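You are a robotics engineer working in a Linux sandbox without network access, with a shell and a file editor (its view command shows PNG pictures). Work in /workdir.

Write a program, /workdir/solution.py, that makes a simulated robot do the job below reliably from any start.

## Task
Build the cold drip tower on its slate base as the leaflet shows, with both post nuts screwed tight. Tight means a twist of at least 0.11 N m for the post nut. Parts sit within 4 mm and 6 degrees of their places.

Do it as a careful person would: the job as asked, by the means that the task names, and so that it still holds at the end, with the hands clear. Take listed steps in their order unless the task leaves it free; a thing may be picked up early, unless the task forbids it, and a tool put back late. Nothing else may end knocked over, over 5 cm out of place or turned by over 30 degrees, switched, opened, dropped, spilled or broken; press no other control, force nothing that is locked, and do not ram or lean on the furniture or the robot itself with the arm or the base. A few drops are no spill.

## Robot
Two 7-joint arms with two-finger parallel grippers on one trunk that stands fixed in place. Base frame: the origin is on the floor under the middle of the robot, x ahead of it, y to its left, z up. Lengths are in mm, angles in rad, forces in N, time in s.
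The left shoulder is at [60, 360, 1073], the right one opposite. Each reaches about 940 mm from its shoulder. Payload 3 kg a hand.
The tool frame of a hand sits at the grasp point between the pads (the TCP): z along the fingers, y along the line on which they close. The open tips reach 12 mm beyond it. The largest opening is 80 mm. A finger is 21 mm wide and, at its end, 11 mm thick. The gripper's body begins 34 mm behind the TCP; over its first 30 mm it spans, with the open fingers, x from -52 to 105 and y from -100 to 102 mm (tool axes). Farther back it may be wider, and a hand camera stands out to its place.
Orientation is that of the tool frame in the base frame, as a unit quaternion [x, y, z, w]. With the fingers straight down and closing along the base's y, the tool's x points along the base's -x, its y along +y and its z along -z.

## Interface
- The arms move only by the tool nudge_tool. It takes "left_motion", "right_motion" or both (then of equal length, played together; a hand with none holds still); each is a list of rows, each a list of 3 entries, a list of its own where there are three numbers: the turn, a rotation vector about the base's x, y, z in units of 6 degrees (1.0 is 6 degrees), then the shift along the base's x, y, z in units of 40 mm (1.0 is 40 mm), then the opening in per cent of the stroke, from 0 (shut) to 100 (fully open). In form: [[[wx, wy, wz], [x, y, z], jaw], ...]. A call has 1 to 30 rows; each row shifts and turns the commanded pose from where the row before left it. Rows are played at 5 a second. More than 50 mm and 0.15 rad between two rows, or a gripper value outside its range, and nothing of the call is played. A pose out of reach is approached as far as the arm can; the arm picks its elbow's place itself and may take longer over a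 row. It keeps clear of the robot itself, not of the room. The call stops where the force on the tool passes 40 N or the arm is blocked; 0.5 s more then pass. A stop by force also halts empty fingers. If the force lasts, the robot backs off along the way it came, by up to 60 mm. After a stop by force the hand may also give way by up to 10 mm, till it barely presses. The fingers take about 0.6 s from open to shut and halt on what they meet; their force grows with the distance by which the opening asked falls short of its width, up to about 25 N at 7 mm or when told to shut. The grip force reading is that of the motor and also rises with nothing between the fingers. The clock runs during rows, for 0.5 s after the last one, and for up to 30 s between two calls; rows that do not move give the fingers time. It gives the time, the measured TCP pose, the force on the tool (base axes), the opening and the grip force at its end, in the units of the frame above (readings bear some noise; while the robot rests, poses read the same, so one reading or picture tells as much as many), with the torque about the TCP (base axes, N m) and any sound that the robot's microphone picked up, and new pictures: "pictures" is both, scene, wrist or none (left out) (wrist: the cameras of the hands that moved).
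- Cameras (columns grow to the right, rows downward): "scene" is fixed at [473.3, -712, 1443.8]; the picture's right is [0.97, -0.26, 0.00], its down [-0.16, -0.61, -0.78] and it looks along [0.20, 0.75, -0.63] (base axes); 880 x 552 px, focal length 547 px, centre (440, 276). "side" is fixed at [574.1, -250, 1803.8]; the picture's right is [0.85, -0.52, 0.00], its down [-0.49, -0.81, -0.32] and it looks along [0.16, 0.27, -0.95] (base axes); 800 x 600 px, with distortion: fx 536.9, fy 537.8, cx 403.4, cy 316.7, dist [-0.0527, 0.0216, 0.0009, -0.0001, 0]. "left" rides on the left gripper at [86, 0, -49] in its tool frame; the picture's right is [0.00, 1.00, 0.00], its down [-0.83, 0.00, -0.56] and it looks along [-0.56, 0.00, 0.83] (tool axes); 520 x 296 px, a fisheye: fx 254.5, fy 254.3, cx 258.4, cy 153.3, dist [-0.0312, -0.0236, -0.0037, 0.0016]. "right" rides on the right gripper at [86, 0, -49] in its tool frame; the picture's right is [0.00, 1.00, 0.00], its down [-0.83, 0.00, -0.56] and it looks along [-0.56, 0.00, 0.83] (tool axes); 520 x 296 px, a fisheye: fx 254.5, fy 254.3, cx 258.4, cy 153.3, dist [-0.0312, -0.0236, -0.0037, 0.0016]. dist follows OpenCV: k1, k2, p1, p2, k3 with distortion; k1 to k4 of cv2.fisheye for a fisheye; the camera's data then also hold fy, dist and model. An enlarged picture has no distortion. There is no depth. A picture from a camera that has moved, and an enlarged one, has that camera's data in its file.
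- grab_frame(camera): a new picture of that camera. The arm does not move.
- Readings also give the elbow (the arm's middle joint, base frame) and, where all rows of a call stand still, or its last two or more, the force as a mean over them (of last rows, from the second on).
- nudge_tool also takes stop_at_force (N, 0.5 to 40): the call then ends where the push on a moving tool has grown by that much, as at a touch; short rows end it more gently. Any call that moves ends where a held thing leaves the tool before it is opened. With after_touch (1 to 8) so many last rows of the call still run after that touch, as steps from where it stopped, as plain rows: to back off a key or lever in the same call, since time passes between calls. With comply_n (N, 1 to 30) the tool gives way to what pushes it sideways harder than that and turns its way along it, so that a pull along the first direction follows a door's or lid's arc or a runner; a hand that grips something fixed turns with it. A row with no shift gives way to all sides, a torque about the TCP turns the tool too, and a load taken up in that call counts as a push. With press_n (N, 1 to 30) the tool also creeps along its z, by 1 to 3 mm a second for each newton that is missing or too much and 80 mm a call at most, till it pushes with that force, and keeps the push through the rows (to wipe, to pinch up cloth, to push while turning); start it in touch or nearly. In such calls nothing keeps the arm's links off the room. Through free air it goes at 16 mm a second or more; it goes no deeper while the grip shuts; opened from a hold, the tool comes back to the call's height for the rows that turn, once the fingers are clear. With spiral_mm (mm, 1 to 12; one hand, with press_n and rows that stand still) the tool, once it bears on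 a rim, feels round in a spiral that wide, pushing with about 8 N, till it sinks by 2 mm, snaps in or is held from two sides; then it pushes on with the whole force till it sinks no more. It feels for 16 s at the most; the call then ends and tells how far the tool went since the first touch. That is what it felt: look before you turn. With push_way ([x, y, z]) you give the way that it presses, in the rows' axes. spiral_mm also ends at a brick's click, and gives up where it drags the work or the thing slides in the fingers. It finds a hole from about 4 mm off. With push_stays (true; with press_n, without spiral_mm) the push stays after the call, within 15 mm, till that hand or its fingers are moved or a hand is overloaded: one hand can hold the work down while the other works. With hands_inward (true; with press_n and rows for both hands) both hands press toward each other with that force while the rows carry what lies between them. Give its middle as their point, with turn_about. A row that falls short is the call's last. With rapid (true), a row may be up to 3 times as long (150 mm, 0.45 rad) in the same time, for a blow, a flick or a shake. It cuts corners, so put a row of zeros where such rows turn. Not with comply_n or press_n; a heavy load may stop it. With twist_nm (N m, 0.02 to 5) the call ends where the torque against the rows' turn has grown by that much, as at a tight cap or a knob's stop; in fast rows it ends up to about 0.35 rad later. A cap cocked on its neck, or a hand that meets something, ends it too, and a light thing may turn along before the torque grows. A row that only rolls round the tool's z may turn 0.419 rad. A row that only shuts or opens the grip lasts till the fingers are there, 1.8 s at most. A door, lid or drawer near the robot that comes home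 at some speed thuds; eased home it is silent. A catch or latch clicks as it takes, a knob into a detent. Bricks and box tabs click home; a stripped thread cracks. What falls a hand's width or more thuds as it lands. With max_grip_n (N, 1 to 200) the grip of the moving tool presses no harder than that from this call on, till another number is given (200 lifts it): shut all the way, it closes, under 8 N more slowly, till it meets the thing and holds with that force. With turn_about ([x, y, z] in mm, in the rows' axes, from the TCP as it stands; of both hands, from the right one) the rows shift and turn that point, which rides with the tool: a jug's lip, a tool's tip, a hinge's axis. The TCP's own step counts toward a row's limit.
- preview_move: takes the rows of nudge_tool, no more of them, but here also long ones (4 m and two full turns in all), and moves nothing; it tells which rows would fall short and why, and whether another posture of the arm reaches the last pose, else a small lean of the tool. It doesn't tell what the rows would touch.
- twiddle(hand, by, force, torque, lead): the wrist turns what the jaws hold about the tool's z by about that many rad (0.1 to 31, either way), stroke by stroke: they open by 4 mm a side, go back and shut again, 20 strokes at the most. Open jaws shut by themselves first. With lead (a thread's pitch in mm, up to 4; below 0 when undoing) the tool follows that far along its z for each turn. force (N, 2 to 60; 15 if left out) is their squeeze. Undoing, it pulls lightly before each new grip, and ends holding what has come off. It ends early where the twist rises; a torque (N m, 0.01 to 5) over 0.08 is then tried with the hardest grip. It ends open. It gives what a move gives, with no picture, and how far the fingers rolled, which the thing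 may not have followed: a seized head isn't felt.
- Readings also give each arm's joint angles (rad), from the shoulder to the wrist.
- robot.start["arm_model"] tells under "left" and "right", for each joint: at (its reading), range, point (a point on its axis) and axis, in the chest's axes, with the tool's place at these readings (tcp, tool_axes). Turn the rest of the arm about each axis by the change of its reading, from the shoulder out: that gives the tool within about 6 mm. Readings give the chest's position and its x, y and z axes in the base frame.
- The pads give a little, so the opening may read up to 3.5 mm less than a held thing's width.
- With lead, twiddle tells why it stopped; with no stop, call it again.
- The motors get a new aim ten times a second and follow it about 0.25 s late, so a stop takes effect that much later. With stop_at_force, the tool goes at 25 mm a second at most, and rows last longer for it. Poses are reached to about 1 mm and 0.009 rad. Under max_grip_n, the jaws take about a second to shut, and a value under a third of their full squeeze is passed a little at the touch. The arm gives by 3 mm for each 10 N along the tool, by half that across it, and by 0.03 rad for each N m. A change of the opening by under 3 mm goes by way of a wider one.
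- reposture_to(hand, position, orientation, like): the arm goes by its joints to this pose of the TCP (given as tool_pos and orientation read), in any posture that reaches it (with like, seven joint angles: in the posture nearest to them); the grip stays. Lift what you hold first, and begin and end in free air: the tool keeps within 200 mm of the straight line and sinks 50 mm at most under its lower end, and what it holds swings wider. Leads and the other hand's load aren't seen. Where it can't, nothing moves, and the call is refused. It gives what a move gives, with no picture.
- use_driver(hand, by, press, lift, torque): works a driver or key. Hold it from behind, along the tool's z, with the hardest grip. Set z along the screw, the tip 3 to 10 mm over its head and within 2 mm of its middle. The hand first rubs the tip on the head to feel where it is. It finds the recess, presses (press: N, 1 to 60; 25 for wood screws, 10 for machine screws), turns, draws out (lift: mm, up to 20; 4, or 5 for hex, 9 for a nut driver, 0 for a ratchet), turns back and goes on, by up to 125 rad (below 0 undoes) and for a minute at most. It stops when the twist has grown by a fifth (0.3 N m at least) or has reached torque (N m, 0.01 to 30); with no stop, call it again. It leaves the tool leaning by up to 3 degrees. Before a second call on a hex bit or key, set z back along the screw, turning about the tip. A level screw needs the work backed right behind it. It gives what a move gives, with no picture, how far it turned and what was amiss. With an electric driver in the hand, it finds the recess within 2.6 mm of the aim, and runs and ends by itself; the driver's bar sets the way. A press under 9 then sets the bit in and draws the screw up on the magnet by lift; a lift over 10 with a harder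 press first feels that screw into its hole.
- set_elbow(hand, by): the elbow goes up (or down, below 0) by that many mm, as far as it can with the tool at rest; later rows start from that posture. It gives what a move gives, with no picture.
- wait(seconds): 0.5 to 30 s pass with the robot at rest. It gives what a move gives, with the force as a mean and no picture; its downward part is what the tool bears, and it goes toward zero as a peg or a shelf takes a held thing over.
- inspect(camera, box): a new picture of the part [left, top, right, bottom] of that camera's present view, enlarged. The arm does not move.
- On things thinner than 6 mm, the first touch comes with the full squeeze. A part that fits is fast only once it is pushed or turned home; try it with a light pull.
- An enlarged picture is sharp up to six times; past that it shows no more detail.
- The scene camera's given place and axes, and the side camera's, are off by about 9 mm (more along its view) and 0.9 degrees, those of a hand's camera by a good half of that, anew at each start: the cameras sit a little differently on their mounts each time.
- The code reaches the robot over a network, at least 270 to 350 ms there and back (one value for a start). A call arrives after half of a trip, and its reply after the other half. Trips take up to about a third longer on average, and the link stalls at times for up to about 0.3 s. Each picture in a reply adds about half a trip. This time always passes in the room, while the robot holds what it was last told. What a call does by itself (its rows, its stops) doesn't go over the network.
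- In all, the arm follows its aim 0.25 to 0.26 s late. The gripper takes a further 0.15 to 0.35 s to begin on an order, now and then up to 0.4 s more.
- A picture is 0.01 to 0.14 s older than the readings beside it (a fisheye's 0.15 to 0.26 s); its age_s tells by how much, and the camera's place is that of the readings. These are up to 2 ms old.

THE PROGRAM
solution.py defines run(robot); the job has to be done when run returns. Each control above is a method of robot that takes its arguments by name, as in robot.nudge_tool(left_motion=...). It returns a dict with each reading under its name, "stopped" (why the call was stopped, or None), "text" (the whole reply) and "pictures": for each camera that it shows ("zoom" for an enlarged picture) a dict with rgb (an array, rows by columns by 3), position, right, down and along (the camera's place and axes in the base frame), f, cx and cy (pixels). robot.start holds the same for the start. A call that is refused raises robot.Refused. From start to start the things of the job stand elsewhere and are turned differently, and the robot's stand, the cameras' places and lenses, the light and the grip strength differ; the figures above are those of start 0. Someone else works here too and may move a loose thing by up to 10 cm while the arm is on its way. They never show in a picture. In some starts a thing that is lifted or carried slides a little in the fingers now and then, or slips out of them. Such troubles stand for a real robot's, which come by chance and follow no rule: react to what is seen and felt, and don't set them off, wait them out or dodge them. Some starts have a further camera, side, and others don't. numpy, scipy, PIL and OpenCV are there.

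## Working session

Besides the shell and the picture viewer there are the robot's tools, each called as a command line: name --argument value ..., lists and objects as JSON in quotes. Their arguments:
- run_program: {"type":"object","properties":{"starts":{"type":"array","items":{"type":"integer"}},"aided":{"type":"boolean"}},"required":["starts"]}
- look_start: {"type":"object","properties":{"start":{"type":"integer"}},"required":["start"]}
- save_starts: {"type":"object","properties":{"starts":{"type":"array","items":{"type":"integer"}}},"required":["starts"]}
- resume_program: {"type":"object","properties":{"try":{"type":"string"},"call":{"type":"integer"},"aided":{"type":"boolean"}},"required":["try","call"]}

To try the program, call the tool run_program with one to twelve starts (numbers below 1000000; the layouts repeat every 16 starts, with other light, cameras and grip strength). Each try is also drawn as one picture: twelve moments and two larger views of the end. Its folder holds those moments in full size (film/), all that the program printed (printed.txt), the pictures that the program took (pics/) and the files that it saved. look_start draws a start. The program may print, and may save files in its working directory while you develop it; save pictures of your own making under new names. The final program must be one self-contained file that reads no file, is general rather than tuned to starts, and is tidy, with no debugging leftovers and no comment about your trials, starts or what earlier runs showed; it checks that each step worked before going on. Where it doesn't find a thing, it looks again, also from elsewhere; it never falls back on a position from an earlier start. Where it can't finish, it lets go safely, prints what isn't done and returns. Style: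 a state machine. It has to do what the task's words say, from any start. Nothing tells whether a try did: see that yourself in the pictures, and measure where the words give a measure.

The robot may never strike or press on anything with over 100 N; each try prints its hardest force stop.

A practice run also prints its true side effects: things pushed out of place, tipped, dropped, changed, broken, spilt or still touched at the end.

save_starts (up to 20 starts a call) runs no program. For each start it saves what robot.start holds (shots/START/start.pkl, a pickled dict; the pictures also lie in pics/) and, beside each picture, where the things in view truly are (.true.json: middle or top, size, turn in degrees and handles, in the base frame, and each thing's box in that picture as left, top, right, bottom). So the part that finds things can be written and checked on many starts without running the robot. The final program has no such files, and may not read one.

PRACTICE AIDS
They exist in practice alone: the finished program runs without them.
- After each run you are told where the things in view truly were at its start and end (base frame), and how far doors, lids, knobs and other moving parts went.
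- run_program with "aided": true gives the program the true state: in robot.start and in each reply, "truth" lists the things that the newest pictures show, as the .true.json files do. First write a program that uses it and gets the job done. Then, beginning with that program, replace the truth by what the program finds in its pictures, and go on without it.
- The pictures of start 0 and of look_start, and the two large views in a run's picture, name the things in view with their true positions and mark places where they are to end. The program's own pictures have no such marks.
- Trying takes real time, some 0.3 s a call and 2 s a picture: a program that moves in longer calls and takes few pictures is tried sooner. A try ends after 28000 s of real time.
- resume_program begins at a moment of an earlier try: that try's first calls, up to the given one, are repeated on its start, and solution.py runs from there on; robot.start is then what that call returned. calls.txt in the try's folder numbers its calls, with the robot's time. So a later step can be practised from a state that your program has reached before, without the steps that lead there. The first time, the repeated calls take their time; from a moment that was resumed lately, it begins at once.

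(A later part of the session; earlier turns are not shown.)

```bash
cd /workdir && cat src/40_vision.py src/50_room.py
```

```text
# --------------------------------------------------------------------------------------- vision

class View:
    """An enlarged picture of a hand camera, with the pose of the hand that took it."""

    DIRECTIONS = 8

    def __init__(self, picture, mount, tool, gap):
        self.rgb = picture["rgb"]
        self.size = np.array(self.rgb.shape[1::-1])
        self.focal = picture["f"]
        self.centre = np.array([picture["cx"], picture["cy"]]) - 0.5
        self.stated = camera_pose(picture)
        self.mount, self.tool, self.gap = mount, tool, gap
        self.tone = cv2.GaussianBlur(np.sqrt(self.rgb.astype(np.float32) + 6) * 16, (0, 0), 0.9)
        self._responses = {}

    @property
    def camera(self):
        return self.stated @ self.mount

    def project(self, points, camera=None):
        local = apply(inverse(self.camera if camera is None else camera), points)
        return self.focal * local[..., :2] / np.maximum(local[..., 2:], 1.0) + self.centre

    def scale(self, point):
        """Pixels to the mm at a point."""
        return self.focal / max(20.0, (point - spot(self.camera)) @ self.camera[:3, 2])

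    def inside(self, pixels, border=3):
        return np.all((pixels > border) & (pixels < self.size - 1 - border), axis=-1)

    def behind_hand(self, points):
        """Whether the hand's own body or fingers hide each of the points."""
        local = apply(inverse(self.tool), np.vstack([points, spot(self.camera)]))
        eye, way = local[-1], local[:-1] - local[-1]
        way = np.where(np.abs(way) < 1e-6, 1e-6, way)
        hidden, g = np.zeros(len(points), bool), self.gap / 2
        boxes = [((-32, -104, -120), (22, 104, -36))]
        for s in (-1, 1):
            boxes += [((-11.5, s * (g - 0.5), -12), (11.5, s * (g + 16), 13.5)),
                      ((-13, s * (g + 5), -40), (13, s * (g + 27), -8))]
        for a, b in boxes:
            near, far = (np.array(a) - eye) / way, (np.array(b) - eye) / way
            enter, leave = np.minimum(near, far).max(axis=1), np.maximum(near, far).min(axis=1)
            hidden |= (enter < leave) & (enter < 1) & (leave > 0)
        return hidden

    @cached_property
    def open(self):
        """The pixels that look past the hand, without the picture's border."""
        cells = grid(np.arange(0, self.size[1], 4), np.arange(0, self.size[0], 4))[:, ::-1] + 1.5
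        rays = np.column_stack([(cells - self.centre) / self.focal, np.ones(len(cells))])
        free = ~self.behind_hand(apply(self.camera, 400 * rays)).reshape(-1, (self.size[0] + 3) // 4)
        free = cv2.erode(free.astype(np.uint8), np.ones((3, 3)), borderValue=0)
        return cv2.resize(free, tuple(self.size), interpolation=cv2.INTER_NEAREST) > 0

    def sample(self, image, pixels):
        flat = pixels.reshape(-1, pixels.shape[-2], 2).astype(np.float32)
        values = cv2.remap(image, flat[..., 0], flat[..., 1], cv2.INTER_LINEAR,
                           borderMode=cv2.BORDER_REPLICATE)
        return values.reshape(pixels.shape[:-1] + image.shape[2:])

    @cached_property
    def slopes(self):
        """The products xx, xy and yy of the slopes of tone."""
        dx = cv2.Sobel(self.tone, cv2.CV_32F, 1, 0, scale=1 / 8)
        dy = cv2.Sobel(self.tone, cv2.CV_32F, 0, 1, scale=1 / 8)
        return [cv2.GaussianBlur(np.mean(a * b, axis=2), (0, 0), 0.8)
                for a, b in ((dx, dx), (dx, dy), (dy, dy))]

    @cached_property
    def faint(self):
        """The least slope of tone that counts as an edge in this picture."""
        return max(0.35, 2.5 * np.percentile(np.sqrt(self.slopes[0] + self.slopes[2]), 30))

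    @cached_property
    def tints(self):
        """For each pixel its lightness, redness and blueness, as logarithms against the pale mat."""
        colour = np.log(cv2.GaussianBlur(self.rgb, (0, 0), 1.5).astype(np.float32) + 4)
        some = colour[::4, ::4].reshape(-1, 3)
        colour -= np.median(some[some.min(axis=1) >= np.percentile(some.min(axis=1), 75)], axis=0)
        return colour @ np.array([[1 / 3, 1, 0], [1 / 3, -1, -1], [1 / 3, 0, 1]], np.float32)

    def likeness(self, kind, points):
        """How much the colour at each of many points is that of a kind, and whether it is shown."""
        pixels = np.clip(self.project(points) + 0.5, 0, self.size - 1).astype(int)
        shown = self.open[pixels[..., 1], pixels[..., 0]]
        if kind not in TINTS:
            return shown * 1.0, shown
        *tint, lightness_spread = TINTS[kind]
        miss = (self.tints[pixels[..., 1], pixels[..., 0]] - tint) / [lightness_spread, 0.11, 0.11]
        return shown / (1 + (dot(miss, miss) / 4) ** 2), shown

    def response(self, slack):
        """For each direction, how surely an edge that faces that way lies within slack pixels."""
        slack = int(round(slack))
        if slack not in self._responses:
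            xx, xy, yy = self.slopes
            strength = np.sqrt(np.hypot(xx - yy, 2 * xy))
            facing = 0.5 * np.arctan2(2 * xy, xx - yy)
            crest = strength / (cv2.dilate(strength, np.ones((3, 3))) + 1e-6)
            sure = strength ** 2 / (strength ** 2 + self.faint ** 2) * crest
            disc = cv2.getStructuringElement(cv2.MORPH_ELLIPSE, (2 * slack + 1,) * 2)
            layers = []
            for k in range(self.DIRECTIONS):
                fit = np.maximum(np.cos(2 * (facing - k * np.pi / self.DIRECTIONS)), 0) ** 2
                layer = cv2.dilate(sure * np.minimum(1.3 * fit, 1).astype(np.float32), disc)
                layer = cv2.GaussianBlur(layer, (0, 0), 0.5 + 0.4 * slack)
                layers.append((255 * layer).astype(np.uint8))
            self._responses[slack] = np.stack(layers)
        return self._responses[slack]


def camera_pose(picture):
    axes = np.array([picture["right"], picture["down"], picture["along"]], float).T
    return frame(picture["position"], Rotation.from_matrix(axes).as_matrix())


def outline(view, thing, others=(), pixels_apart=4.0, whole=False):
    """The edges of a thing that a view shows: points in its own frame, pixels and their normals.

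    With whole, they include those that lie outside the picture or behind the hand.
    """
    eye = spot(view.camera)
    own_eye = apply(inverse(thing.pose), eye[None])[0]
    points, ways = thing.shape.edges(own_eye, pixels_apart / view.scale(thing.middle))
    world = apply(thing.pose, points)
    keep = (world - eye) @ view.camera[:3, 2] > 15
    if not whole:
        keep &= view.inside(view.project(world))
        keep[keep] = ~view.behind_hand(world[keep])
    if not thing.shape.clear:
        keep[keep] = ~in_the_way(thing.shape, points[keep], own_eye)
    for other in others:
        if other is not thing and not other.shape.clear and keep.any():
            keep[keep] = ~other.hides(world[keep], eye)
    pixels = view.project(world[keep])
    along = unit(view.project(world[keep] + 0.1 * ways[keep] @ thing.pose[:3, :3].T) - pixels)
    return points[keep], pixels, along[:, ::-1] * [1, -1]


def edge_scores(view, thing, poses, slack, others=(), pixels_apart=9.0, whole=False):
    """The summed edge response of a thing at each of some nearby poses, and the points counted."""
    points, _, normals = outline(view, thing, others, pixels_apart, whole)
    facing = np.round(np.arctan2(normals[:, 1], normals[:, 0]) / np.pi * view.DIRECTIONS).astype(int)
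    pixels = np.clip(view.project(apply(poses, points)) + 0.5, 0, view.size - 1).astype(int)
    shown = view.open[pixels[..., 1], pixels[..., 0]] | (not whole)
    layers = view.response(slack * view.scale(thing.middle))
    values = layers[facing % view.DIRECTIONS, pixels[..., 1], pixels[..., 0]] * shown
    return values.sum(axis=1) / 255, shown.sum(axis=1)


def find_edges(view, pixels, normals, reach):
    """How far along each normal the likeliest edge lies, and how sure it is."""
    along = steps(reach + 2, 0.5)
    sideways = normals[:, None, ::-1] * [1, -1]
    line = pixels[:, None] + along[:, None] * normals[:, None]
    tone = sum(view.sample(view.tone, line + s * sideways) for s in (-1.2, 0, 1.2)) / 3
    slope = np.sqrt(np.mean((tone[:, 4:] - tone[:, :-4]) ** 2, axis=2)) / 2
    along, mid = along[3:-3], slope[:, 1:-1]
    crest = (mid >= slope[:, :-2]) & (mid > slope[:, 2:])
    worth = crest * np.sqrt(mid) * np.exp(-0.5 * (along / (0.7 * reach)) ** 2)
    rows, best = np.arange(len(pixels)), worth.argmax(axis=1)
    before, top, after = (slope[rows, best + k] for k in range(3))
    between = np.clip(0.25 * (before - after) / np.minimum(before - 2 * top + after, -1e-6), -0.3, 0.3)
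    return along[best] + between, crest[rows, best] * top ** 2 / (top ** 2 + view.faint ** 2)


def fit_edges(views, model, spread, reaches, others=()):
    """Adjusts parameters until outlines lie on the pictures' edges.

    model(parameters) gives a thing and a camera pose for each view; spread says how far from zero
    each parameter is expected to be. Returns the parameters and the share of the outline found.
    """
    values, share = np.zeros(len(spread)), 0.0
    for reach in reaches:
        matches = []
        for k, (view, (thing, camera)) in enumerate(zip(views, model(values))):
            as_seen = Thing(thing.kind, view.camera @ inverse(camera) @ thing.pose)
            points, pixels, normals = outline(view, as_seen, others)
            if len(points) > 8:
                window = max(1.5, reach * view.scale(as_seen.middle))
                offsets, sure = find_edges(view, pixels, normals, window)
                matches.append((k, points, pixels + offsets[:, None] * normals, normals, sure, window))
        if not matches:
            return values, 0.0

        def misses(values):
            state = model(values)
            return [dot(views[k].project(apply(state[k][0].pose, points), state[k][1]) - found, normals)
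                    for k, points, found, normals, _, _ in matches]

        for _ in range(3):
            weights = [np.sqrt(m[4] / (1 + (miss / max(0.6, 0.3 * m[5])) ** 2)) / 3
                       for m, miss in zip(matches, misses(values))]

            def cost(values):
                return np.concatenate([w * miss for w, miss in zip(weights, misses(values))]
                                      + [values / spread])

            now = cost(values)
            slope = np.stack([(cost(values + d) - now) / d.sum() for d in np.diag(spread) * 1e-3], axis=1)
            values = values - np.linalg.lstsq(slope, now, rcond=None)[0]
        share = np.mean(np.concatenate([m[4] * (np.abs(miss) < 1.3)
                                        for m, miss in zip(matches, misses(values))]))
    return values, share


def nudged(pose, pivot, axes, change):
    """A pose after a shift and a turn about a pivot, both given along axes; also for many."""
    rotation = turn(change[..., 3:] @ axes.T)
    position = pivot + change[..., :3] @ axes.T + rotation @ (spot(pose) - pivot)
    return frame(position, rotation @ pose[:3, :3])


def locate(views, thing, search, spread, others=(), pivot=None, axes=np.eye(3), step=1.0):
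    """Finds a thing near its pose: first over a grid of changes, then by fitting its edges.

    search and spread give, for three shifts and three turns, how far to look and how far the fit
    may stray. Returns the thing as found and the share of its outline that was seen.
    """
    pivot = thing.middle if pivot is None else pivot
    others = [other for other in others if other is not thing]
    lever = max(thing.shape.radius, thing.shape.height / 1.5)
    changes = grid(*[steps(reach, step if k < 3 else step / lever) for k, reach in enumerate(search)])
    poses = nudged(thing.pose, pivot, axes, changes)
    scores = sum(edge_scores(view, thing, poses, 0.4 * step, others)[0] for view in views)
    best = np.argmax(scores * (1 - 0.04 * norm(changes / (np.array(search) + 1e-6)) ** 2))
    start, pivot = poses[best], pivot + axes @ changes[best, :3]
    free = np.flatnonzero(spread)

    def model(values):
        change = np.zeros(6)
        change[free] = values
        moved = Thing(thing.kind, nudged(start, pivot, axes, change))
        return [(moved, view.camera) for view in views]

    reaches = np.geomspace(1.2 * step, 0.4, 3 + int(step))
    values, share = fit_edges(views, model, np.array(spread, float)[free], reaches, others)
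    return model(values)[0][0], share


def calibrate(views, base):
    """Finds the base's pose and how the cameras of the views truly sit; returns how well that fits."""
    mounts = list({id(view.mount): view.mount for view in views}.values())
    which = [[mount is view.mount for mount in mounts].index(True) for view in views]
    spread = np.array([12, 12, 4, 0.05] + [6, 6, 9, 0.012, 0.012, 0.012, 0.003] * len(mounts))

    def unpack(values):
        pose = frame(spot(base.pose) + values[:3], turn(values[3] * UP) @ base.pose[:3, :3])
        return pose, [frame(v[:3], turn(v[3:6]) / [1 + v[6], 1 + v[6], 1]) for v in values[4:].reshape(-1, 7)]

    def model(values):
        pose, errors = unpack(values + first)
        return [(Thing("base", pose), view.stated @ errors[k]) for view, k in zip(views, which)]

    marks = grid([-POST_X, 0, POST_X], [-30, 30], [base.shape.height])
    search, loose = [30, 30, 33, 0, 0, 0], [4, 4, 6, 0.02, 0.02, 0.02]
    seen = [view.project(apply(locate([view], base, search, loose, step=3)[0].pose, marks)) for view in views]

    def misses(values):
        return np.concatenate([(view.project(apply(thing.pose, marks), camera) - pixels).ravel() / 3
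                               for view, (thing, camera), pixels in zip(views, model(values), seen)]
                              + [values / spread])

    first = np.zeros(len(spread))
    first = least_squares(misses, first, x_scale=spread, loss="soft_l1").x
    values, share = fit_edges(views, model, spread, (2.0, 1.2, 0.8, 0.6))
    base.pose, errors = unpack(values + first)
    for mount, error in zip(mounts, errors):
        mount[:] = error
    return share


# ----------------------------------------------------------------------------- room and routes

TABLE_HEIGHT = 748.0
MAT_MIDDLE, MAT_HALF, MAT_THICKNESS = np.array([71.0, 0]), np.array([210.0, 380]), 8.0
AMPLE = 40.0
TRAVEL_GAP = 22.0
STATE_SCALE = np.array([1, 1, 1, 200, 200, 200.0])


def tool_poses(states):
    """Poses of a hand from its states: x, y, z, yaw, roll and tilt (camera upward is above 0)."""
    rotation = Rotation.from_euler("ZXY", states[..., 3:].reshape(-1, 3)).as_matrix() @ DOWNWARD
    return frame(states[..., :3], rotation.reshape(states.shape[:-1] + (3, 3)))


def hand_balls(gap):
    """Spheres (x, y, z, radius) that fill a hand in its tool frame; the finger tips come first."""
    fingers = [[x, s * (gap / 2 + out), z, r] for xs, out, z, r in
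               (((-4, 4), 6, 5.5, 6.5), ((-4, 4), 6.5, -4, 6.5), ((0,), 10, -15, 10.5), ((0,), 13, -28, 13))
               for x in xs for s in (-1, 1)]
    return np.vstack([
        fingers, grid([0], steps(84, 14), [-57], [20.5]), grid([0], steps(72, 24), [-84, -100], [31]),
        grid([-41], [-7, 7], [-59, -77], [13]), [[90, 0, -70, 24], [65, 0, -83, 13], [45, 0, -91, 13]],
        grid([0], [0], [-140, -175, -207, -242], [49]), grid([0], [-68, -36, 36, 68], [-140], [34])])


class Limb:
    """The build of one arm: what it reaches, and where its links then are."""

    UPPER, FORE, WRIST, HAND, DROP = 326.6, 392.8, 88.0, 207.0, 12.1 * DEG
    ROLL_MIDDLE, ROLL_RANGE = -0.785, 2.86

    def __init__(self, shoulder):
        self.shoulder = shoulder
        self.side = np.sign(shoulder[1])

    def state(self, poses):
        """The states of tool poses, with the yaw counted the way that the wrist can wind."""
        angles = Rotation.from_matrix(poses[..., :3, :3].reshape(-1, 3, 3) @ DOWNWARD).as_euler("ZXY")
        angles, out = angles.reshape(poses.shape[:-2] + (3,)), spot(poses) - self.shoulder
        middle = np.arctan2(out[..., 1], out[..., 0]) + self.side * self.ROLL_MIDDLE
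        angles[..., 0] = middle + wrap(angles[..., 0] - middle)
        return np.concatenate([spot(poses), angles], axis=-1)

    def posture(self, poses):
        """For each tool pose: the leeway of the joints (about mm), and spheres along the forearm."""
        axis, hub = poses[:, :3, 2], spot(poses, -self.HAND)
        back = unit(across(self.shoulder + 300 * UP - hub, axis))
        for _ in range(5):
            wrist = hub + self.WRIST * back
            span, way = norm(wrist - self.shoulder), unit(wrist - self.shoulder)
            up = unit(across(UP, way))
            along = np.minimum((span ** 2 + self.UPPER ** 2 - self.FORE ** 2) / (2 * span), self.UPPER)
            elbow = self.shoulder + along[:, None] * way
            elbow += np.sqrt(np.maximum(self.UPPER ** 2 - along ** 2, 0))[:, None] * up
            line = unit(wrist - elbow)
            top = unit(across(up, line))
            forearm = line * np.cos(self.DROP) - top * np.sin(self.DROP)
            back = -unit(across(forearm, axis))
        bend = np.arccos(np.clip(dot(forearm, axis), -1, 1))
        twist = np.arccos(np.clip(-dot(unit(across(axis, forearm)), unit(across(top, forearm))), -1, 1))
        roll = np.arctan2(dot(np.cross(back, poses[:, :3, 0]), axis), dot(back, poses[:, :3, 0]))
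        leeway = np.min([self.UPPER + self.FORE - 2 - span, span - 300, 200 * (bend - 0.25),
                         200 * (2.0 - twist), 200 * (2.6 - bend),
                         200 * (self.ROLL_RANGE - 0.12 - np.abs(wrap(-self.side * roll - self.ROLL_MIDDLE)))],
                        axis=0)
        inward = -self.side * unit(np.cross(forearm, axis))
        centres = [wrist - s * forearm + k * inward for s, k in
                   ((0, 0), (55, 0), (110, 0), (165, 0), (220, 0), (280, 0), (0, 78), (55, 78), (110, 70))]
        return leeway, np.stack(centres + [(hub + wrist) / 2], axis=1)


class Room:
    """The table with its things, the leaflet behind them and the wall shelf above."""

    def __init__(self):
        self.things = []
        self.base = None

    @property
    def floor(self):
        return TABLE_HEIGHT if self.base is None else spot(self.base.pose)[2]

    @property
    def middle(self):
        """The middle of the mat, seen from above."""
        return np.zeros(2) if self.base is None else spot(self.base.pose)[:2] + MAT_MIDDLE

    def add(self, thing, with_stand):
        """Notes a thing; one that stands is set exactly upright, on its stand if it has one."""
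        self.things.append(thing)
        if lean(thing.pose) < 4 * DEG:
            foot = np.append(thing.middle[:2], self.level(thing.middle))
            rotation = turn(heading(thing.pose) * UP)
            thing.pose = frame(foot + RAISED.get(thing.kind, 0) * UP, rotation)
            if with_stand and STANDS.get(thing.kind, "ring") != "ring":
                self.things.append(Thing(STANDS[thing.kind], frame(foot, rotation)))

    def without(self, *things):
        return [thing for thing in self.things if thing not in things]

    def beyond_mat(self, points):
        """How far each point lies outside the mat, seen from above; below 0 inside."""
        if self.base is None:
            return np.full(points.shape[:-1], -AMPLE)
        return (np.abs(points[..., :2] - self.middle) - MAT_HALF).max(axis=-1)

    def level(self, points):
        """The height of the mat or the table under each point."""
        return self.floor - MAT_THICKNESS * (self.beyond_mat(points) > 0)

    def ground(self, points):
        """The distance of each point from the mat and the table."""
        up, out = points[..., 2] - self.floor, self.beyond_mat(points) - 1
        return np.minimum(up + MAT_THICKNESS, np.where(out > 0, np.hypot(out, np.maximum(up, 0)), up))

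    def places(self, step, border=28):
        """Points all over the mat and the strip of table round it."""
        return self.middle + grid(*[steps(half + border, step) for half in MAT_HALF])

    def walls(self, points):
        if self.base is None:
            return np.full(points.shape[:-1], AMPLE * 10)
        out, up = points[..., 0] - spot(self.base.pose)[0], points[..., 2] - self.floor
        before, below = 150 - out, 515 - up
        shelf = np.hypot(np.maximum(before, 0), np.maximum(below, 0)) + np.minimum(np.maximum(before, below), 0)
        return np.minimum(shelf, 0.93 * (290 + 0.4 * up - out))

    def gaps(self, centres, radii, things):
        """The gap between each of many spheres and the nearest of some things, up to AMPLE."""
        least, radii = np.full(centres.shape[:-1], AMPLE), np.broadcast_to(radii, centres.shape[:-1])
        low = (centres - radii[..., None]).reshape(-1, 3).min(axis=0)
        high = (centres + radii[..., None]).reshape(-1, 3).max(axis=0)
        for thing in things:
            middle, reach = thing.middle, np.hypot(thing.shape.radius, thing.shape.height / 2) + AMPLE
            if np.all((middle > low - reach) & (middle < high + reach)):
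                apart = centres - middle
                near = np.einsum("...i,...i", apart, apart) < (radii + reach) ** 2
                least[near] = np.minimum(least[near], thing.distance(centres[near]) - radii[near])
        return least

    def clearance(self, limb, poses, gap, things, load=None):
        """For each tool pose, the least gap of arm, hand and load, and the leeway of the joints."""
        leeway, links = limb.posture(poses)
        clear, some = np.full(len(poses), -AMPLE), leeway > 0
        if some.any():
            balls = hand_balls(gap) if load is None else np.vstack([hand_balls(gap), load])
            centres = np.concatenate([apply(poses[some], balls[:, :3]), links[some]], axis=1)
            radii = np.concatenate([balls[:, 3], np.full(links.shape[1], 62.0)])
            over_floor = self.ground(centres) - radii
            over_floor[:, :12] = np.where(over_floor[:, :12] > 0.5, AMPLE, -1)
            other_arm = limb.side * centres[..., 1] + 330 - radii
            clear[some] = np.min([self.gaps(centres, radii, things), self.walls(centres) - radii,
                                  over_floor, other_arm], axis=(0, 2))
        return clear, leeway

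    def route(self, limb, start, goal, gap, things, load=None):
        """States that lead from start to goal clear of everything, by preference high up; or None."""
        end_gaps, end_leeway = self.clearance(limb, tool_poses(np.array([start, goal])), gap, things, load)
        if end_leeway[1] <= 0 or end_gaps[1] < 0:
            return None

        def free(states):
            clear, leeway = self.clearance(limb, tool_poses(states), gap, things, load)
            away = norm((states[:, None] - [start, goal]) * STATE_SCALE)
            wanted = np.minimum(TRAVEL_GAP, (end_gaps - 1.5 + 0.12 * away).min(axis=1))
            return ((clear >= wanted) & (leeway > 0)) | (away[:, 0] < 12)

        for count in (60, 300, 900):
            nodes = self._waypoints(limb, start, goal, count)
            nodes = np.vstack([start, goal, nodes[free(nodes)][:count // 5 + 30]])
            apart = nodes[:, None] - nodes
            low = np.clip((self.floor + 210 - nodes[:, 2]) / 120, 0, 1)
            cost = norm(apart * STATE_SCALE) + 1.5 * norm(apart[..., :2]) * (low[:, None] + low) + 50
            known = set()
            for _ in range(count * 2):
                total, before = dijkstra(cost, indices=0, return_predecessors=True)
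                if np.isinf(total[1]):
                    break
                chain = [1]
                while chain[0]:
                    chain.insert(0, before[chain[0]])
                for a, b in zip(chain, chain[1:]):
                    if (a, b) not in known:
                        samples = int(norm(apart[a, b] * STATE_SCALE) / 9) + 2
                        if not free(np.linspace(nodes[a], nodes[b], samples)).all():
                            cost[a, b] = cost[b, a] = 0
                            break
                        known.add((a, b))
                else:
                    return nodes[chain]
        return None

    def _waypoints(self, limb, start, goal, count):
        ends = np.array([start, goal])
        heights = [start[2], goal[2]] + list(self.floor + np.array([170, 215, 280, 350, 420]))
        plain = [[*place[:2], z, *way[3:]] for z in heights for place in ends for way in ends]
        chance = np.random.default_rng(count)
        mixed = start + (goal - start) * np.clip(chance.uniform(-0.4, 1.4, (count, 6)), 0, 1)
        mixed[:, :3] += chance.uniform([-170, -130, -20], [30, 130, 240], (count, 3))
        mixed[:, 3] += chance.normal(0, 0.5, count) * (np.arange(count) % 3 == 0)
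        return np.vstack([plain, mixed])
```

```bash
cd /workdir && cat src/55_search.py src/60_arm.py
```

```text
# --------------------------------------------------------------------------------------- search

def resting(kind, rotation, places, level):
    """Poses of a kind, turned so, with its middle over places and its lowest point at a level."""
    shape = SHAPES[kind]
    height = np.broadcast_to(level + shape.depth(rotation[2]), places.shape[:-1])
    middles = np.concatenate([places, height[..., None]], axis=-1)
    return frame(middles - rotation[:, 2] * shape.height / 2, rotation)


def attitudes(kind, upright):
    """Rotations in which a kind stands, or else in which it may lean or lie."""
    shape, lengthwise = SHAPES[kind], turn(90 * DEG * UP)
    if isinstance(shape, Slab):
        return [lengthwise] if upright else list(turn(np.outer(np.arange(0, 180, 4) * DEG, UP)))
    if upright:
        return [lengthwise]
    lever, rotations = max(shape.height / 2, shape.radius / 2), []
    for angle in [20 * DEG] + [angle for angle in shape.leans() if angle > 0.1]:
        count = 1 + int(2 * np.pi * lever * abs(np.sin(angle)) / (3 + lever / 16))
        rotations += [turn(2 * np.pi * k / count * UP) @ turn([0, angle, 0]) for k in range(count)]
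    return rotations


def sightings(views, kind, poses, slack):
    """How much of its outline and colour the views show for a kind at many equally turned poses."""
    sums, shape = np.zeros((4, len(poses))), SHAPES[kind]
    tiles = np.floor((spot(poses) - spot(poses).min(axis=0))[:, :2] / 112) @ [1000, 1]
    for tile in np.unique(tiles):
        some = tiles == tile
        there = Thing(kind, poses[some].mean(axis=0))
        for view in views:
            scale = view.scale(there.middle)
            if view.inside(view.project(there.middle[None]), -56 * scale)[0]:
                apart = scale * np.clip(max(shape.radius, shape.height / 3) / 3.5, 4, 10)
                sums[:2, some] += edge_scores(view, there, poses[some], slack, (), apart, True)
                sums[2:, some] += np.sum(view.likeness(kind, apply(poses[some], shape.marks)), axis=2)
    return sums[0] / (sums[1] + 15) * np.sqrt(sums[2] / (sums[3] + 1))


def overlaps(thing, others):
    """Whether a thing would fill the same space as another that it can't stand in."""
    balls = apply(thing.pose, thing.shape.balls[:, :3])
    return any(np.min(other.distance(balls) - thing.shape.balls[:, 3]) < -7 for other in others
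               if STANDS.get(thing.kind) != other.kind and STANDS.get(other.kind) != thing.kind)


def credit(views, thing, share):
    """How well the views bear out a thing of which that share of the outline was found."""
    like, shown = np.sum([view.likeness(thing.kind, apply(thing.pose, thing.shape.marks)) for view in views],
                         axis=(0, 2))
    return share * np.sqrt(like / (shown + 1))


def promising(views, kind, room, places, others):
    """Those places over which the views show something of a kind's colour that is no known thing."""
    shape = SHAPES[kind]
    points = np.column_stack([places, room.level(places) + min(shape.radius, shape.height / 2)])
    like, shown = np.sum([view.likeness(kind, points) for view in views], axis=0)
    worth = like / (shown + 0.5) * (room.gaps(points, 0.0, others) > 0.5 * min(shape.radius, shape.height))
    return places[np.argsort(-worth)[:800]]


def search(views, kind, room, places, others, upright=True, count=4):
    """The likeliest things of a kind over some places, best first, each with its credit."""
    if kind == "needle" and upright:
        stands = [other for other in others if other.kind != STANDS[kind]]
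        return [(Thing(kind, thing.pose), worth)
                for thing, worth in search(views, "needle in its stand", room, places, stands)]
    if not upright and kind in TINTS:
        places = promising(views, kind, room, places, others)
    guesses = []
    for rotation in attitudes(kind, upright):
        poses = resting(kind, rotation, places, room.level(places) + RAISED.get(kind, 0) * upright)
        scores = sightings(views, kind, poses, 2.4 if upright else 3.0)
        for _ in range(25 if upright else 6):
            best = scores.argmax()
            guesses.append((scores[best], Thing(kind, poses[best])))
            scores[norm(places - places[best]) < 22] = 0
    guesses = [thing for score, thing in sorted(guesses, key=lambda guess: -guess[0])
               if score > 0.15 and not overlaps(thing, others)]
    found = []
    for guess in guesses[:count if upright else 3 * count]:
        showing = [view for view in views if view.inside(view.project(guess.middle[None]), 10)[0]]
        swing = 0.03 if upright else 0.2
        spread = [2, 2, 1 if upright else 4, swing, swing, swing]
        if showing:
            thing, share = locate(showing, guess, [3, 3, 0 if upright else 6, 0, 0, 0], spread, others, step=1.5)
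            found.append((thing, credit(showing, thing, share)))
    return sorted(found, key=lambda pair: -pair[1])


# ----------------------------------------------------------------------------------------- arms

FULL_OPENING = 80.0
CAMERA_PLACE = (86.0, 0.0, -49.4)


class Trouble(Exception):
    """Something did not go as meant."""


class Arm:
    """One arm with its hand, its camera and what it holds."""

    def __init__(self, robot, name, room):
        self.robot, self.name, self.room = robot, name, room
        start = robot.start
        self.limb = Limb(np.add(start["chest position"], start["arm_model"][name]["point"][0]))
        self.home = start["arm_model"][name]["at"]
        self.held = self.grip = None
        self.misreading, self.lag = np.zeros(3), np.zeros(3)
        self.read(start)
        self.aim, self.opening = self.tool, FULL_OPENING
        self.lens = start["pictures"][name]
        self.eye = frame(CAMERA_PLACE, (inverse(self.tool) @ camera_pose(self.lens))[:3, :3])
        self.mount = np.eye(4)
        self.rest = tool_poses(np.array([400, 480 * self.limb.side, 1080, 0, 0, 0]))

    def read(self, reply):
        rotation = Rotation.from_quat(reply[self.name + "_orientation"]).as_matrix()
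        self.reading = np.array(reply[self.name + "_tool_pos"])
        self.tool = frame(self.reading - self.misreading, rotation)
        self.joints = reply[self.name + "_joint angles"]
        self.elbow = np.array(reply[self.name + "_elbow"])
        self.gap = reply[self.name + "_finger_gap"]
        self.force = np.array(reply[self.name + "_wrist_force"])
        if self.held:
            self.held.pose = self.tool @ self.grip

    def hold(self, thing):
        """Notes that a thing, at its present pose, is in the fingers."""
        self.held, self.grip = thing, inverse(self.tool) @ thing.pose

    @property
    def load(self):
        if self.held:
            balls = self.held.shape.balls
            return np.column_stack([apply(self.grip, balls[:, :3]), balls[:, 3]])
        return None

    def clearance(self, poses, without=()):
        things = self.room.without(self.held, *without)
        return self.room.clearance(self.limb, poses, max(self.gap, self.opening), things, self.load)

    def play(self, poses, **options):
        """Moves the hand through poses, one to a row; returns the last reply."""
        for first in range(0, len(poses), 30):
            rows = []
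            for pose in poses[first:first + 30]:
                spin = turn_vector(pose[:3, :3] @ self.aim[:3, :3].T) / (6 * DEG)
                shift = (spot(pose) - spot(self.aim)) / 40
                rows.append([spin.tolist(), shift.tolist(), 100 * self.opening / FULL_OPENING])
                self.aim = pose
            reply = self.robot.nudge_tool(**{self.name + "_motion": rows}, **options)
            self.read(reply)
            if reply["stopped"] or "press_n" in options or norm(spot(self.tool) - spot(self.aim)) > 12:
                self.aim = shifted(self.tool, -self.lag)
                break
            self.lag += 0.5 * (np.clip(spot(self.tool) - spot(self.aim), -3, 3) - self.lag)
        return reply

    def glide(self, states, last=3.0):
        """Moves from the present aim through states, slowing at each; the last row is that long."""
        rows = []
        for k, (a, b) in enumerate(zip(states, states[1:])):
            length = max(norm(b[:3] - a[:3]), 270 * norm(b[3:] - a[3:]))
            ending = last if k == len(states) - 2 else 5.0
            count = int(np.ceil(max(1, length * np.pi / 2 / 38, np.pi / 2 * np.sqrt(length / ending))))
            rows += [a + (b - a) * (1 - np.cos(np.pi * (n + 1) / count)) / 2 for n in range(count)]
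        goal = tool_poses(states[-1])
        stopped = self.play(tool_poses(np.array(rows)))["stopped"]
        if stopped or norm(spot(self.tool) - spot(goal)) > 12:
            raise Trouble(f"the {self.name} arm was held up: {stopped or 'it fell short'}")

    def go(self, pose, last=3.0):
        """Moves straight to a pose."""
        self.glide(self.limb.state(np.array([self.aim, pose])), last)

    def route(self, pose):
        start, goal = self.limb.state(np.array([self.aim, pose]))
        gap = max(self.gap, self.opening)
        return self.room.route(self.limb, start, goal, gap, self.room.without(self.held), self.load)

    def travel(self, pose, last=3.0):
        """Moves to a pose round whatever is in the way; an arm that twists on the way is set right at rest."""
        for goal in (pose, self.rest, pose):
            states = self.route(goal)
            if states is None:
                raise Trouble(f"the {self.name} arm finds no clear way")
            try:
                self.glide(states, last)
            except Trouble:
                if not self.twisted:
                    raise
            if not self.twisted:
                if goal is pose:
                    return
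            elif goal is self.rest:
                self.untwist()

    @property
    def twisted(self):
        return abs(self.joints[2]) > 1.3

    def untwist(self):
        orientation = Rotation.from_matrix(self.rest[:3, :3]).as_quat()
        self.read(self.robot.reposture_to(hand=self.name, position=spot(self.rest).tolist(),
                                          orientation=orientation.tolist(), like=self.home))
        self.aim = self.rest

    def feel(self, shift, force, step=2.0):
        """Moves by a shift in short rows until the hand meets that force; tells whether it did."""
        count = int(np.ceil(norm(shift) / step))
        poses = shifted(self.aim, np.outer(np.arange(1, count + 1) / count, shift))
        return bool(self.play(poses, stop_at_force=force)["stopped"])

    def steer(self, pose, force):
        """Brings the hand itself, and not just its aim, to a pose nearby; tells whether it met that force."""
        shift = spot(pose) - self.lag - spot(self.aim)
        spin = turn_vector(pose[:3, :3] @ self.tool[:3, :3].T)
        count = int(np.ceil(max(norm(shift) / 2.5, norm(spin) / 0.02))) + 1
        share = np.sin(np.arange(1, count + 1) / count * np.pi / 2)[:, None]
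        poses = frame(spot(self.aim) + share * shift, turn(share * spin) @ self.aim[:3, :3])
        return bool(self.play(poses, stop_at_force=force)["stopped"])

    def set_jaws(self, opening):
        self.opening = min(opening, FULL_OPENING)
        self.play(np.array([self.aim]))

    def look(self, points):
        """An enlarged picture that takes in some points."""
        local = apply(inverse(self.tool @ self.eye @ self.mount), points)
        slant = np.minimum(np.arctan2(norm(local[:, :2]), local[:, 2]), 1.2)
        spread = slant * np.polyval([*self.lens["dist"][::-1], 1], slant ** 2)
        pixels = unit(local[:, :2]) * spread[:, None] * self.lens["f"] + [self.lens["cx"], self.lens["cy"]]
        size = np.array(self.lens["rgb"].shape[1::-1])
        low, high = np.clip(pixels.min(axis=0), 0, size - 40), np.clip(pixels.max(axis=0), 40, size)
        return self.look_at_box([*low, *np.maximum(high, low + 40)])

    def look_at_box(self, box):
        """An enlarged picture of a box of pixels; it is taken anew while the hand still settles."""
        for _ in range(4):
            picture = self.robot.inspect(camera=self.name, box=[int(edge) for edge in box])["pictures"]["zoom"]
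            before, self.tool = self.tool, camera_pose(picture) @ inverse(self.eye)
            drift = inverse(before) @ self.tool
            if norm(spot(drift)) < 1.6 and norm(turn_vector(drift[:3, :3])) < 0.23 * DEG:
                break
        self.misreading += 0.4 * (self.reading - spot(self.tool) - self.misreading)
        if self.held:
            self.held.pose = self.tool @ self.grip
        return View(picture, self.mount, self.tool, self.gap)

    def look_at(self, *things, border=6.0):
        """An enlarged picture of some things."""
        return self.look(np.vstack([apply(thing.pose, thing.shape.hull(border)) for thing in things]))

    def viewpoints(self, point, distance, yaws, tilts):
        """Tool poses from which the camera has a point in the part of its view clear of the fingers."""
        poses = tool_poses(grid([0], [0], [0], yaws, [0], tilts))
        sight = apply(self.eye, distance * np.array([[0, -np.sin(9 * DEG), np.cos(9 * DEG)]]))
        return shifted(poses, point - apply(poses, sight)[:, 0])
```

```bash
cd /workdir && cat src/65_scout.py src/70_plan.py
```

```text
# ------------------------------------------------------------------------------------- scouting

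STOCK = {"shelf": 2, "pale post": 2, "dark post": 2, "tank": 1, "spreader": 1, "carafe": 1, "lid": 1,
         "needle": 1, "basket": 1, "funnel": 1, "nut": 2, "ring": 2, "glass": 1}
SURE, LIKELY, DOUBTFUL = 0.62, 0.48, 0.25
LOOKING_HEIGHT = 195.0


class Scout:
    """Finds the things of the room with the hand cameras."""

    def __init__(self, arms, room):
        self.arms, self.room = arms, room

    def make_way(self, arm):
        """Sends every other arm to rest."""
        for other in self.arms:
            if other is not arm and norm(spot(other.aim) - spot(other.rest)) > 30:
                other.travel(other.rest, last=8.0)

    def watch(self, points, distance=320.0, unlike=(), subject=None):
        """A picture of some points from a clear place, by preference from another side than some views."""
        point, choices = points.mean(axis=0), []
        for arm in (arm for arm in self.arms if not arm.held):
            poses = arm.viewpoints(point, distance, np.arange(-180, 180, 15) * DEG, np.arange(-15, 61, 15) * DEG)
            clear, leeway = arm.clearance(poses)
            poses = poses[(clear > 25) & (leeway > 8) & (spot(poses)[:, 2] > self.room.floor + LOOKING_HEIGHT)]
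            if not len(poses):
                continue
            eyes, states = spot(poses @ arm.eye), arm.limb.state(poses)
            costs = norm((states - arm.limb.state(arm.aim)) * STATE_SCALE) / 600 + 0.5 * np.abs(states[:, 5])
            costs += np.clip(-arm.limb.side * (point[1] - self.room.middle[1]) / 80, 0, 3)
            for view in unlike:
                costs += 5 * np.maximum(0.65 - norm(unit(eyes - point) - unit(spot(view.camera) - point)), 0)
            for other in self.room.without(subject):
                costs += sum(other.hides(eyes, corner) for corner in (points + 2 * point)[::len(points) // 6] / 3) / 4
            choices += [(cost, arm, pose) for cost, pose in zip(costs, poses)]
        for _, arm, pose in sorted(choices, key=lambda choice: choice[0])[:6]:
            if arm.route(pose) is not None:
                self.make_way(arm)
                arm.travel(pose)
                return arm.look(points)
        raise Trouble("there is no place to look from")

    def watch_twice(self, points, distance=320.0, subject=None):
        first = self.watch(points, distance, subject=subject)
        return [first, self.watch(points, distance, [first], subject)]

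    def find_base(self):
        """Looks along the table until a picture shows the base."""
        places = grid(np.arange(540, 820, 5), np.arange(-400, 400, 5))
        for y in (0, -130, 130, -260, 260):
            view = self.watch(box_around(np.array([680.0, y, TABLE_HEIGHT]), [130, 200, 0]), 380)
            poses = resting("base", attitudes("base", True)[0], places, TABLE_HEIGHT)
            scores = sightings([view], "base", poses, 6)
            if scores.max() > 0.72:
                self.room.base = Thing("base", poses[scores.argmax()])
                self.room.things = [self.room.base]
                return
        raise Trouble("the base is not to be seen")

    def calibrate(self):
        """Learns how each hand's camera sits, and the base's exact pose, from all round the base."""
        base = self.room.base
        top = spot(base.pose, base.shape.height)
        views = []
        for arm in self.arms:
            self.make_way(arm)
            for yaw, tilt, distance, aside in ((0, 0, 330, 170), (0, 0, 330, -110), (-65, 0, 240, 0), (0, -18, 260, 0),
                                               (0, 0, 330, 0), (80, 0, 240, 0), (165, 10, 240, 0), (165, 34, 260, 0)):
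                pose = arm.viewpoints(top + [0, arm.limb.side * aside, 0], distance,
                                      [-arm.limb.side * yaw * DEG], [tilt * DEG])
                if arm.clearance(pose)[0] > 20:
                    arm.travel(pose[0])
                    views.append(arm.look(box_around(top, [60, 110, 0])))
        if calibrate(views, base) < 0.8:
            self.room.base, self.room.things = None, []
            for arm in self.arms:
                arm.mount[:] = np.eye(4)
            raise Trouble("the pictures of the base do not agree")

    def missing(self):
        kinds = [thing.kind for thing in self.room.things]
        return [kind for kind, count in STOCK.items() for _ in range(count - kinds.count(kind))]

    def confirm(self, guess):
        """The thing as two close pictures show it, or None."""
        points = apply(guess.pose, guess.shape.hull(14))
        views = self.watch_twice(points, 270)
        thing, share = locate(views, guess, [6, 6, 0, 0, 0, 0], [2, 2, 2, 0.1, 0.1, 0.1], self.room.things, step=1.5)
        return thing if credit(views, thing, share) > LIKELY else None

    def take_stock(self, views, places, again=False):
        """Adds to the room those missing things that the views show over some places."""
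        for upright in (True, False):
            for kind in dict.fromkeys(self.missing()):
                if not upright and (kind == "ring" or kind not in TINTS and len(places) > 8000):
                    continue
                count = self.missing().count(kind) + (2 if kind in TINTS else 5)
                doubted = []
                for guess, worth in search(views, kind, self.room, places, self.room.things, upright, count):
                    if worth > DOUBTFUL and kind in self.missing() and not overlaps(guess, self.room.things + doubted):
                        thing = guess if worth > (SURE if kind != "ring" else 0.3) and upright else self.confirm(guess)
                        if thing:
                            self.room.add(thing, with_stand=not again)
                        else:
                            doubted.append(guess)

    def survey(self, again=False):
        """Looks over the whole mat."""
        views = []
        for y in (330, 200, 65, -330, -200, -65):
            for x in (-105, 105):
                patch = box_around(np.append(self.room.middle + [x, y], self.room.floor + 40), [135, 140, 40])
                views.append(self.watch(patch, 330, views[-2:-1] if again else ()))
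        self.take_stock(views, self.room.places(4), again)

    def look_round(self, point, reach):
        """Looks for the missing things near a point."""
        patch = box_around(np.append(point[:2], self.room.floor + 40), [reach + 30, reach + 30, 40])
        places = self.room.places(4)
        self.take_stock(self.watch_twice(patch, 340), places[norm(places - point[:2]) < reach], again=True)


# ---------------------------------------------------------------------------------------- plans

@dataclass(frozen=True)
class Step:
    """One part of the leaflet: where its foot goes on the base, and how deep it enters its seat.

    supports are the earlier steps that form the seat; none means the base.
    """
    kind: str
    along: float
    height: float
    entry: float
    supports: tuple = ()


LEAFLET = [
    Step("carafe", 0, 30, 6), Step("dark post", POST_X, 6, 24), Step("dark post", -POST_X, 6, 24),
    Step("funnel", 0, 101, 7, (0,)),
    Step("shelf", 0, 148, 24),
    Step("glass", 0, 138, 20, (4,)),
    Step("pale post", POST_X, 158, 14), Step("pale post", -POST_X, 158, 14),
    Step("basket", 0, 170, 38, (5,)),
    Step("spreader", 0, 211, 7, (8,)),
    Step("shelf", 0, 276, 24), Step("nut", POST_X, 286, 14), Step("nut", -POST_X, 286, 14),
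    Step("tank", 0, 266, 20, (10,)),
    Step("lid", 0, 349, 7, (13,)), Step("needle", 0, 279, 88, (14,)),
]

# For each kind: how low the finger tips reach on it, its width there, and how far it is lifted.
HOLDS = {
    "carafe": (54, 58, 35), "dark post": (124, 22, 45), "funnel": (8.5, 58, 35), "shelf": (0.5, 56, 35),
    "glass": (46, 50, 45), "pale post": (100, 22, 35), "basket": (39.5, 52, 35), "spreader": (11.5, 14, 35),
    "nut": (4, 26.6, 35), "tank": (66, 58, 45), "lid": (8.5, 58, 35), "needle": (89, 17.4, 62),
}
STAND_OFF = 60.0
HOVER = 26.0
AWKWARD = 13.0


@dataclass
class Job:
    """A thing to be taken by an arm at a tool pose and put at a target; step is None for the table."""
    thing: Thing
    target: np.ndarray
    step: Step
    arm: Arm
    pick: np.ndarray
    cost: float

    @property
    def entry(self):
        return self.step.entry if self.step else 0


def drawn_back(pose, by=STAND_OFF):
    return shifted(pose, -by * pose[..., :3, 2])


def opening_for(kind):
    return min(FULL_OPENING, HOLDS[kind][1] + 20)


def spins(kind):
    """The turns about its own axis that leave a kind the same."""
    angles = np.arange(0, 360, 180 if kind == "shelf" else 8) * DEG
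    return frame(np.zeros(3), turn(np.outer(angles, UP)))


def grips(kind, straight):
    """Tool poses in a kind's own frame from which to take it, and what speaks against each."""
    tilts = [0] if straight else [0, -12, 12, -22, 22, -32, 32, -42, 42, -52, 52, 62, -75, 75, -90, 90]
    tilt, short = grid(np.array(tilts) * DEG, [0] if straight else [0, 5, 22, 42] if kind == "shelf" else [0, 5]).T
    height = HOLDS[kind][0] + 12 * np.cos(tilt) + 10.5 * np.abs(np.sin(tilt))
    zero = np.zeros(len(tilt))
    states = np.column_stack([short * np.where(tilt < 0, -1, 1), zero, height, zero, zero, tilt])
    return tool_poses(states), 7 * tilt ** 2 + 1.5 * (tilt != 0) + short / (12 if kind == "shelf" else 2.5)


def stance_costs(arm, thing, holds, things, rise):
    """For each of some holds and each spin: the tool's pose at a thing, and its cost or infinity."""
    room, opening = arm.room, opening_for(thing.kind)
    poses = (thing.pose @ spins(thing.kind) @ holds[:, None]).reshape(-1, 4, 4)
    clear, leeway = np.full(len(poses), AMPLE), np.full(len(poses), np.inf)
    alive = np.arange(len(poses))
    for up, back in ((0, 0), (1, 0), (0, 1), (0.5, 0), (0, 0.33), (0, 0.66)):
        moved = shifted(poses[alive], up * rise * UP - back * STAND_OFF * poses[alive, :3, 2])
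        gaps, slack = room.clearance(arm.limb, moved, opening, things)
        if not up:
            balls = hand_balls(opening)
            own = thing.distance(apply(moved, balls[:, :3])) - balls[:, 3]
            gaps = np.where(own.min(axis=1) > 2, gaps, -1)
        clear[alive], leeway[alive] = np.minimum(clear[alive], gaps), np.minimum(leeway[alive], slack)
        alive = alive[clear[alive] > 2.5]
        if not len(alive):
            break
    costs = np.full(len(poses), np.inf)
    costs[alive] = 40 / clear[alive] + 50 / (leeway[alive] + 8)
    costs[alive] += 0.25 * np.abs(arm.limb.state(poses[alive])[:, 3] + arm.limb.side * 0.8) if len(alive) else 0
    return poses.reshape(len(holds), -1, 4, 4), costs.reshape(len(holds), -1)


def plan(arms, thing, target, step, things):
    """The best way to take a thing and put it at a target (None: anywhere), or None."""
    holds, against = grips(thing.kind, straight=step is not None and step.kind == "nut")
    things = [other for other in things if other is not thing]
    best = None
    for some in np.array_split(np.argsort(against), -(-len(against) // 6)):
        for arm in arms:
            if best and best.cost < against[some].min() + 4:
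                return best
            picks, costs = stance_costs(arm, thing, holds[some], things, HOLDS[thing.kind][2])
            total = against[some] + costs.min(axis=1)
            able = np.isfinite(total)
            if target is not None and able.any():
                there, rise = Thing(thing.kind, target), HOVER + (step.entry if step else 0)
                total[able] += stance_costs(arm, there, holds[some][able], things, rise)[1].min(axis=1)
            k = total.argmin()
            if total[k] < (best.cost if best else np.inf):
                best = Job(thing, target, step, arm, picks[k, costs[k].argmin()], total[k])
    return best


def nominal(base, step):
    """The pose that the leaflet gives a part."""
    return base.pose @ frame([step.along, 0, step.height])


def seat(base, step, supports, near):
    """The pose of a part on its supports as they truly stand, spun about its axis as near a pose as it goes."""
    pose = nominal(base, step)
    if step.supports:
        mouths = np.array([spot(other.pose, spot(pose, step.entry)[2] - spot(other.pose)[2]) for other in supports])
        pose[:2, 3] = mouths.mean(axis=0)[:2]
    spin = wrap(heading(near) - heading(pose))
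    return pose @ frame(rotation=turn((np.round(spin / np.pi) * np.pi if step.kind == "shelf" else spin) * UP))


def room_by(room, seated, step, thing):
    """The things that will be in the room when it is a step's turn and the thing is taken for it."""
    if step is next(step for step in LEAFLET if step not in seated):
        return room.things
    index = LEAFLET.index(step)
    built = [Thing(other.kind, nominal(room.base, other)) for other in LEAFLET[:index] if other not in seated]
    used = {other.kind for other in built}
    return built + [other for other in room.things
                    if other.kind not in used or other is thing or other in seated.values()]


def shift_aside(arms, room, seated, thing, step):
    """A job that stands a thing on a free part of the mat, and the cost of its step from there."""
    places = room.places(20, border=-50)
    points = np.column_stack([places, np.full(len(places), room.floor + 5)])
    others = room.without(thing) + [Thing(other.kind, nominal(room.base, other)) for other in LEAFLET]
    space = np.min([other.distance(points) for other in others], axis=0) - thing.shape.radius * (thing.kind != "shelf")
    worth = np.minimum(space, 75) - 0.25 * np.abs(places[:, 0] - spot(room.base.pose)[0] + 20)
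    worth -= 0.08 * norm(places - thing.middle[:2]) + 1000 * (space < 25)
    best = None, np.inf
    for _ in range(8):
        place = places[worth.argmax()]
        worth[norm(places - place) < 60] = -np.inf
        there = Thing(thing.kind, frame([*place, room.floor], room.base.pose[:3, :3]))
        balls = there.shape.balls
        if room.gaps(apply(there.pose, balls[:, :3]), balls[:, 3], others).min() < 15:
            continue
        job = plan(arms, thing, there.pose, None, room.things)
        later = job and plan(arms, there, nominal(room.base, step), step,
                             [other for other in room_by(room, seated, step, thing) if other is not thing])
        if later and job.cost + later.cost < best[1]:
            best = job, job.cost + later.cost
            if later.cost < 8:
                break
    return best


def next_job(arms, room, seated, vetted):
    """The next step of the leaflet; but first a part is moved that would be hard to get at its turn."""
    todo = [step for step in LEAFLET if step not in seated]
    first = None
    for kind in dict.fromkeys(step.kind for step in todo):
        things = [thing for thing in room.things if thing.kind == kind and thing not in seated.values()]
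        turns = [step for step in todo if step.kind == kind]
        if kind != todo[0].kind and all(thing in vetted for thing in things):
            continue
        jobs = {(thing, step): plan(arms, thing, nominal(room.base, step), step, room_by(room, seated, step, thing))
                for thing in things for step in turns}
        costs = {pair: job.cost if job else 1000 for pair, job in jobs.items()}
        pairs = min((list(zip(order, turns)) for order in itertools.permutations(things)),
                    key=lambda pairs: sum(costs[pair] for pair in pairs))
        for thing, step in pairs:
            if costs[thing, step] < AWKWARD:
                vetted.append(thing)
            elif plan(arms, thing, None, None, room.things):
                job, cost = shift_aside(arms, room, seated, thing, step)
                if cost < costs[thing, step]:
                    return job
        first = first or jobs.get((pairs[0][0], todo[0])) if pairs else first
    return first
```

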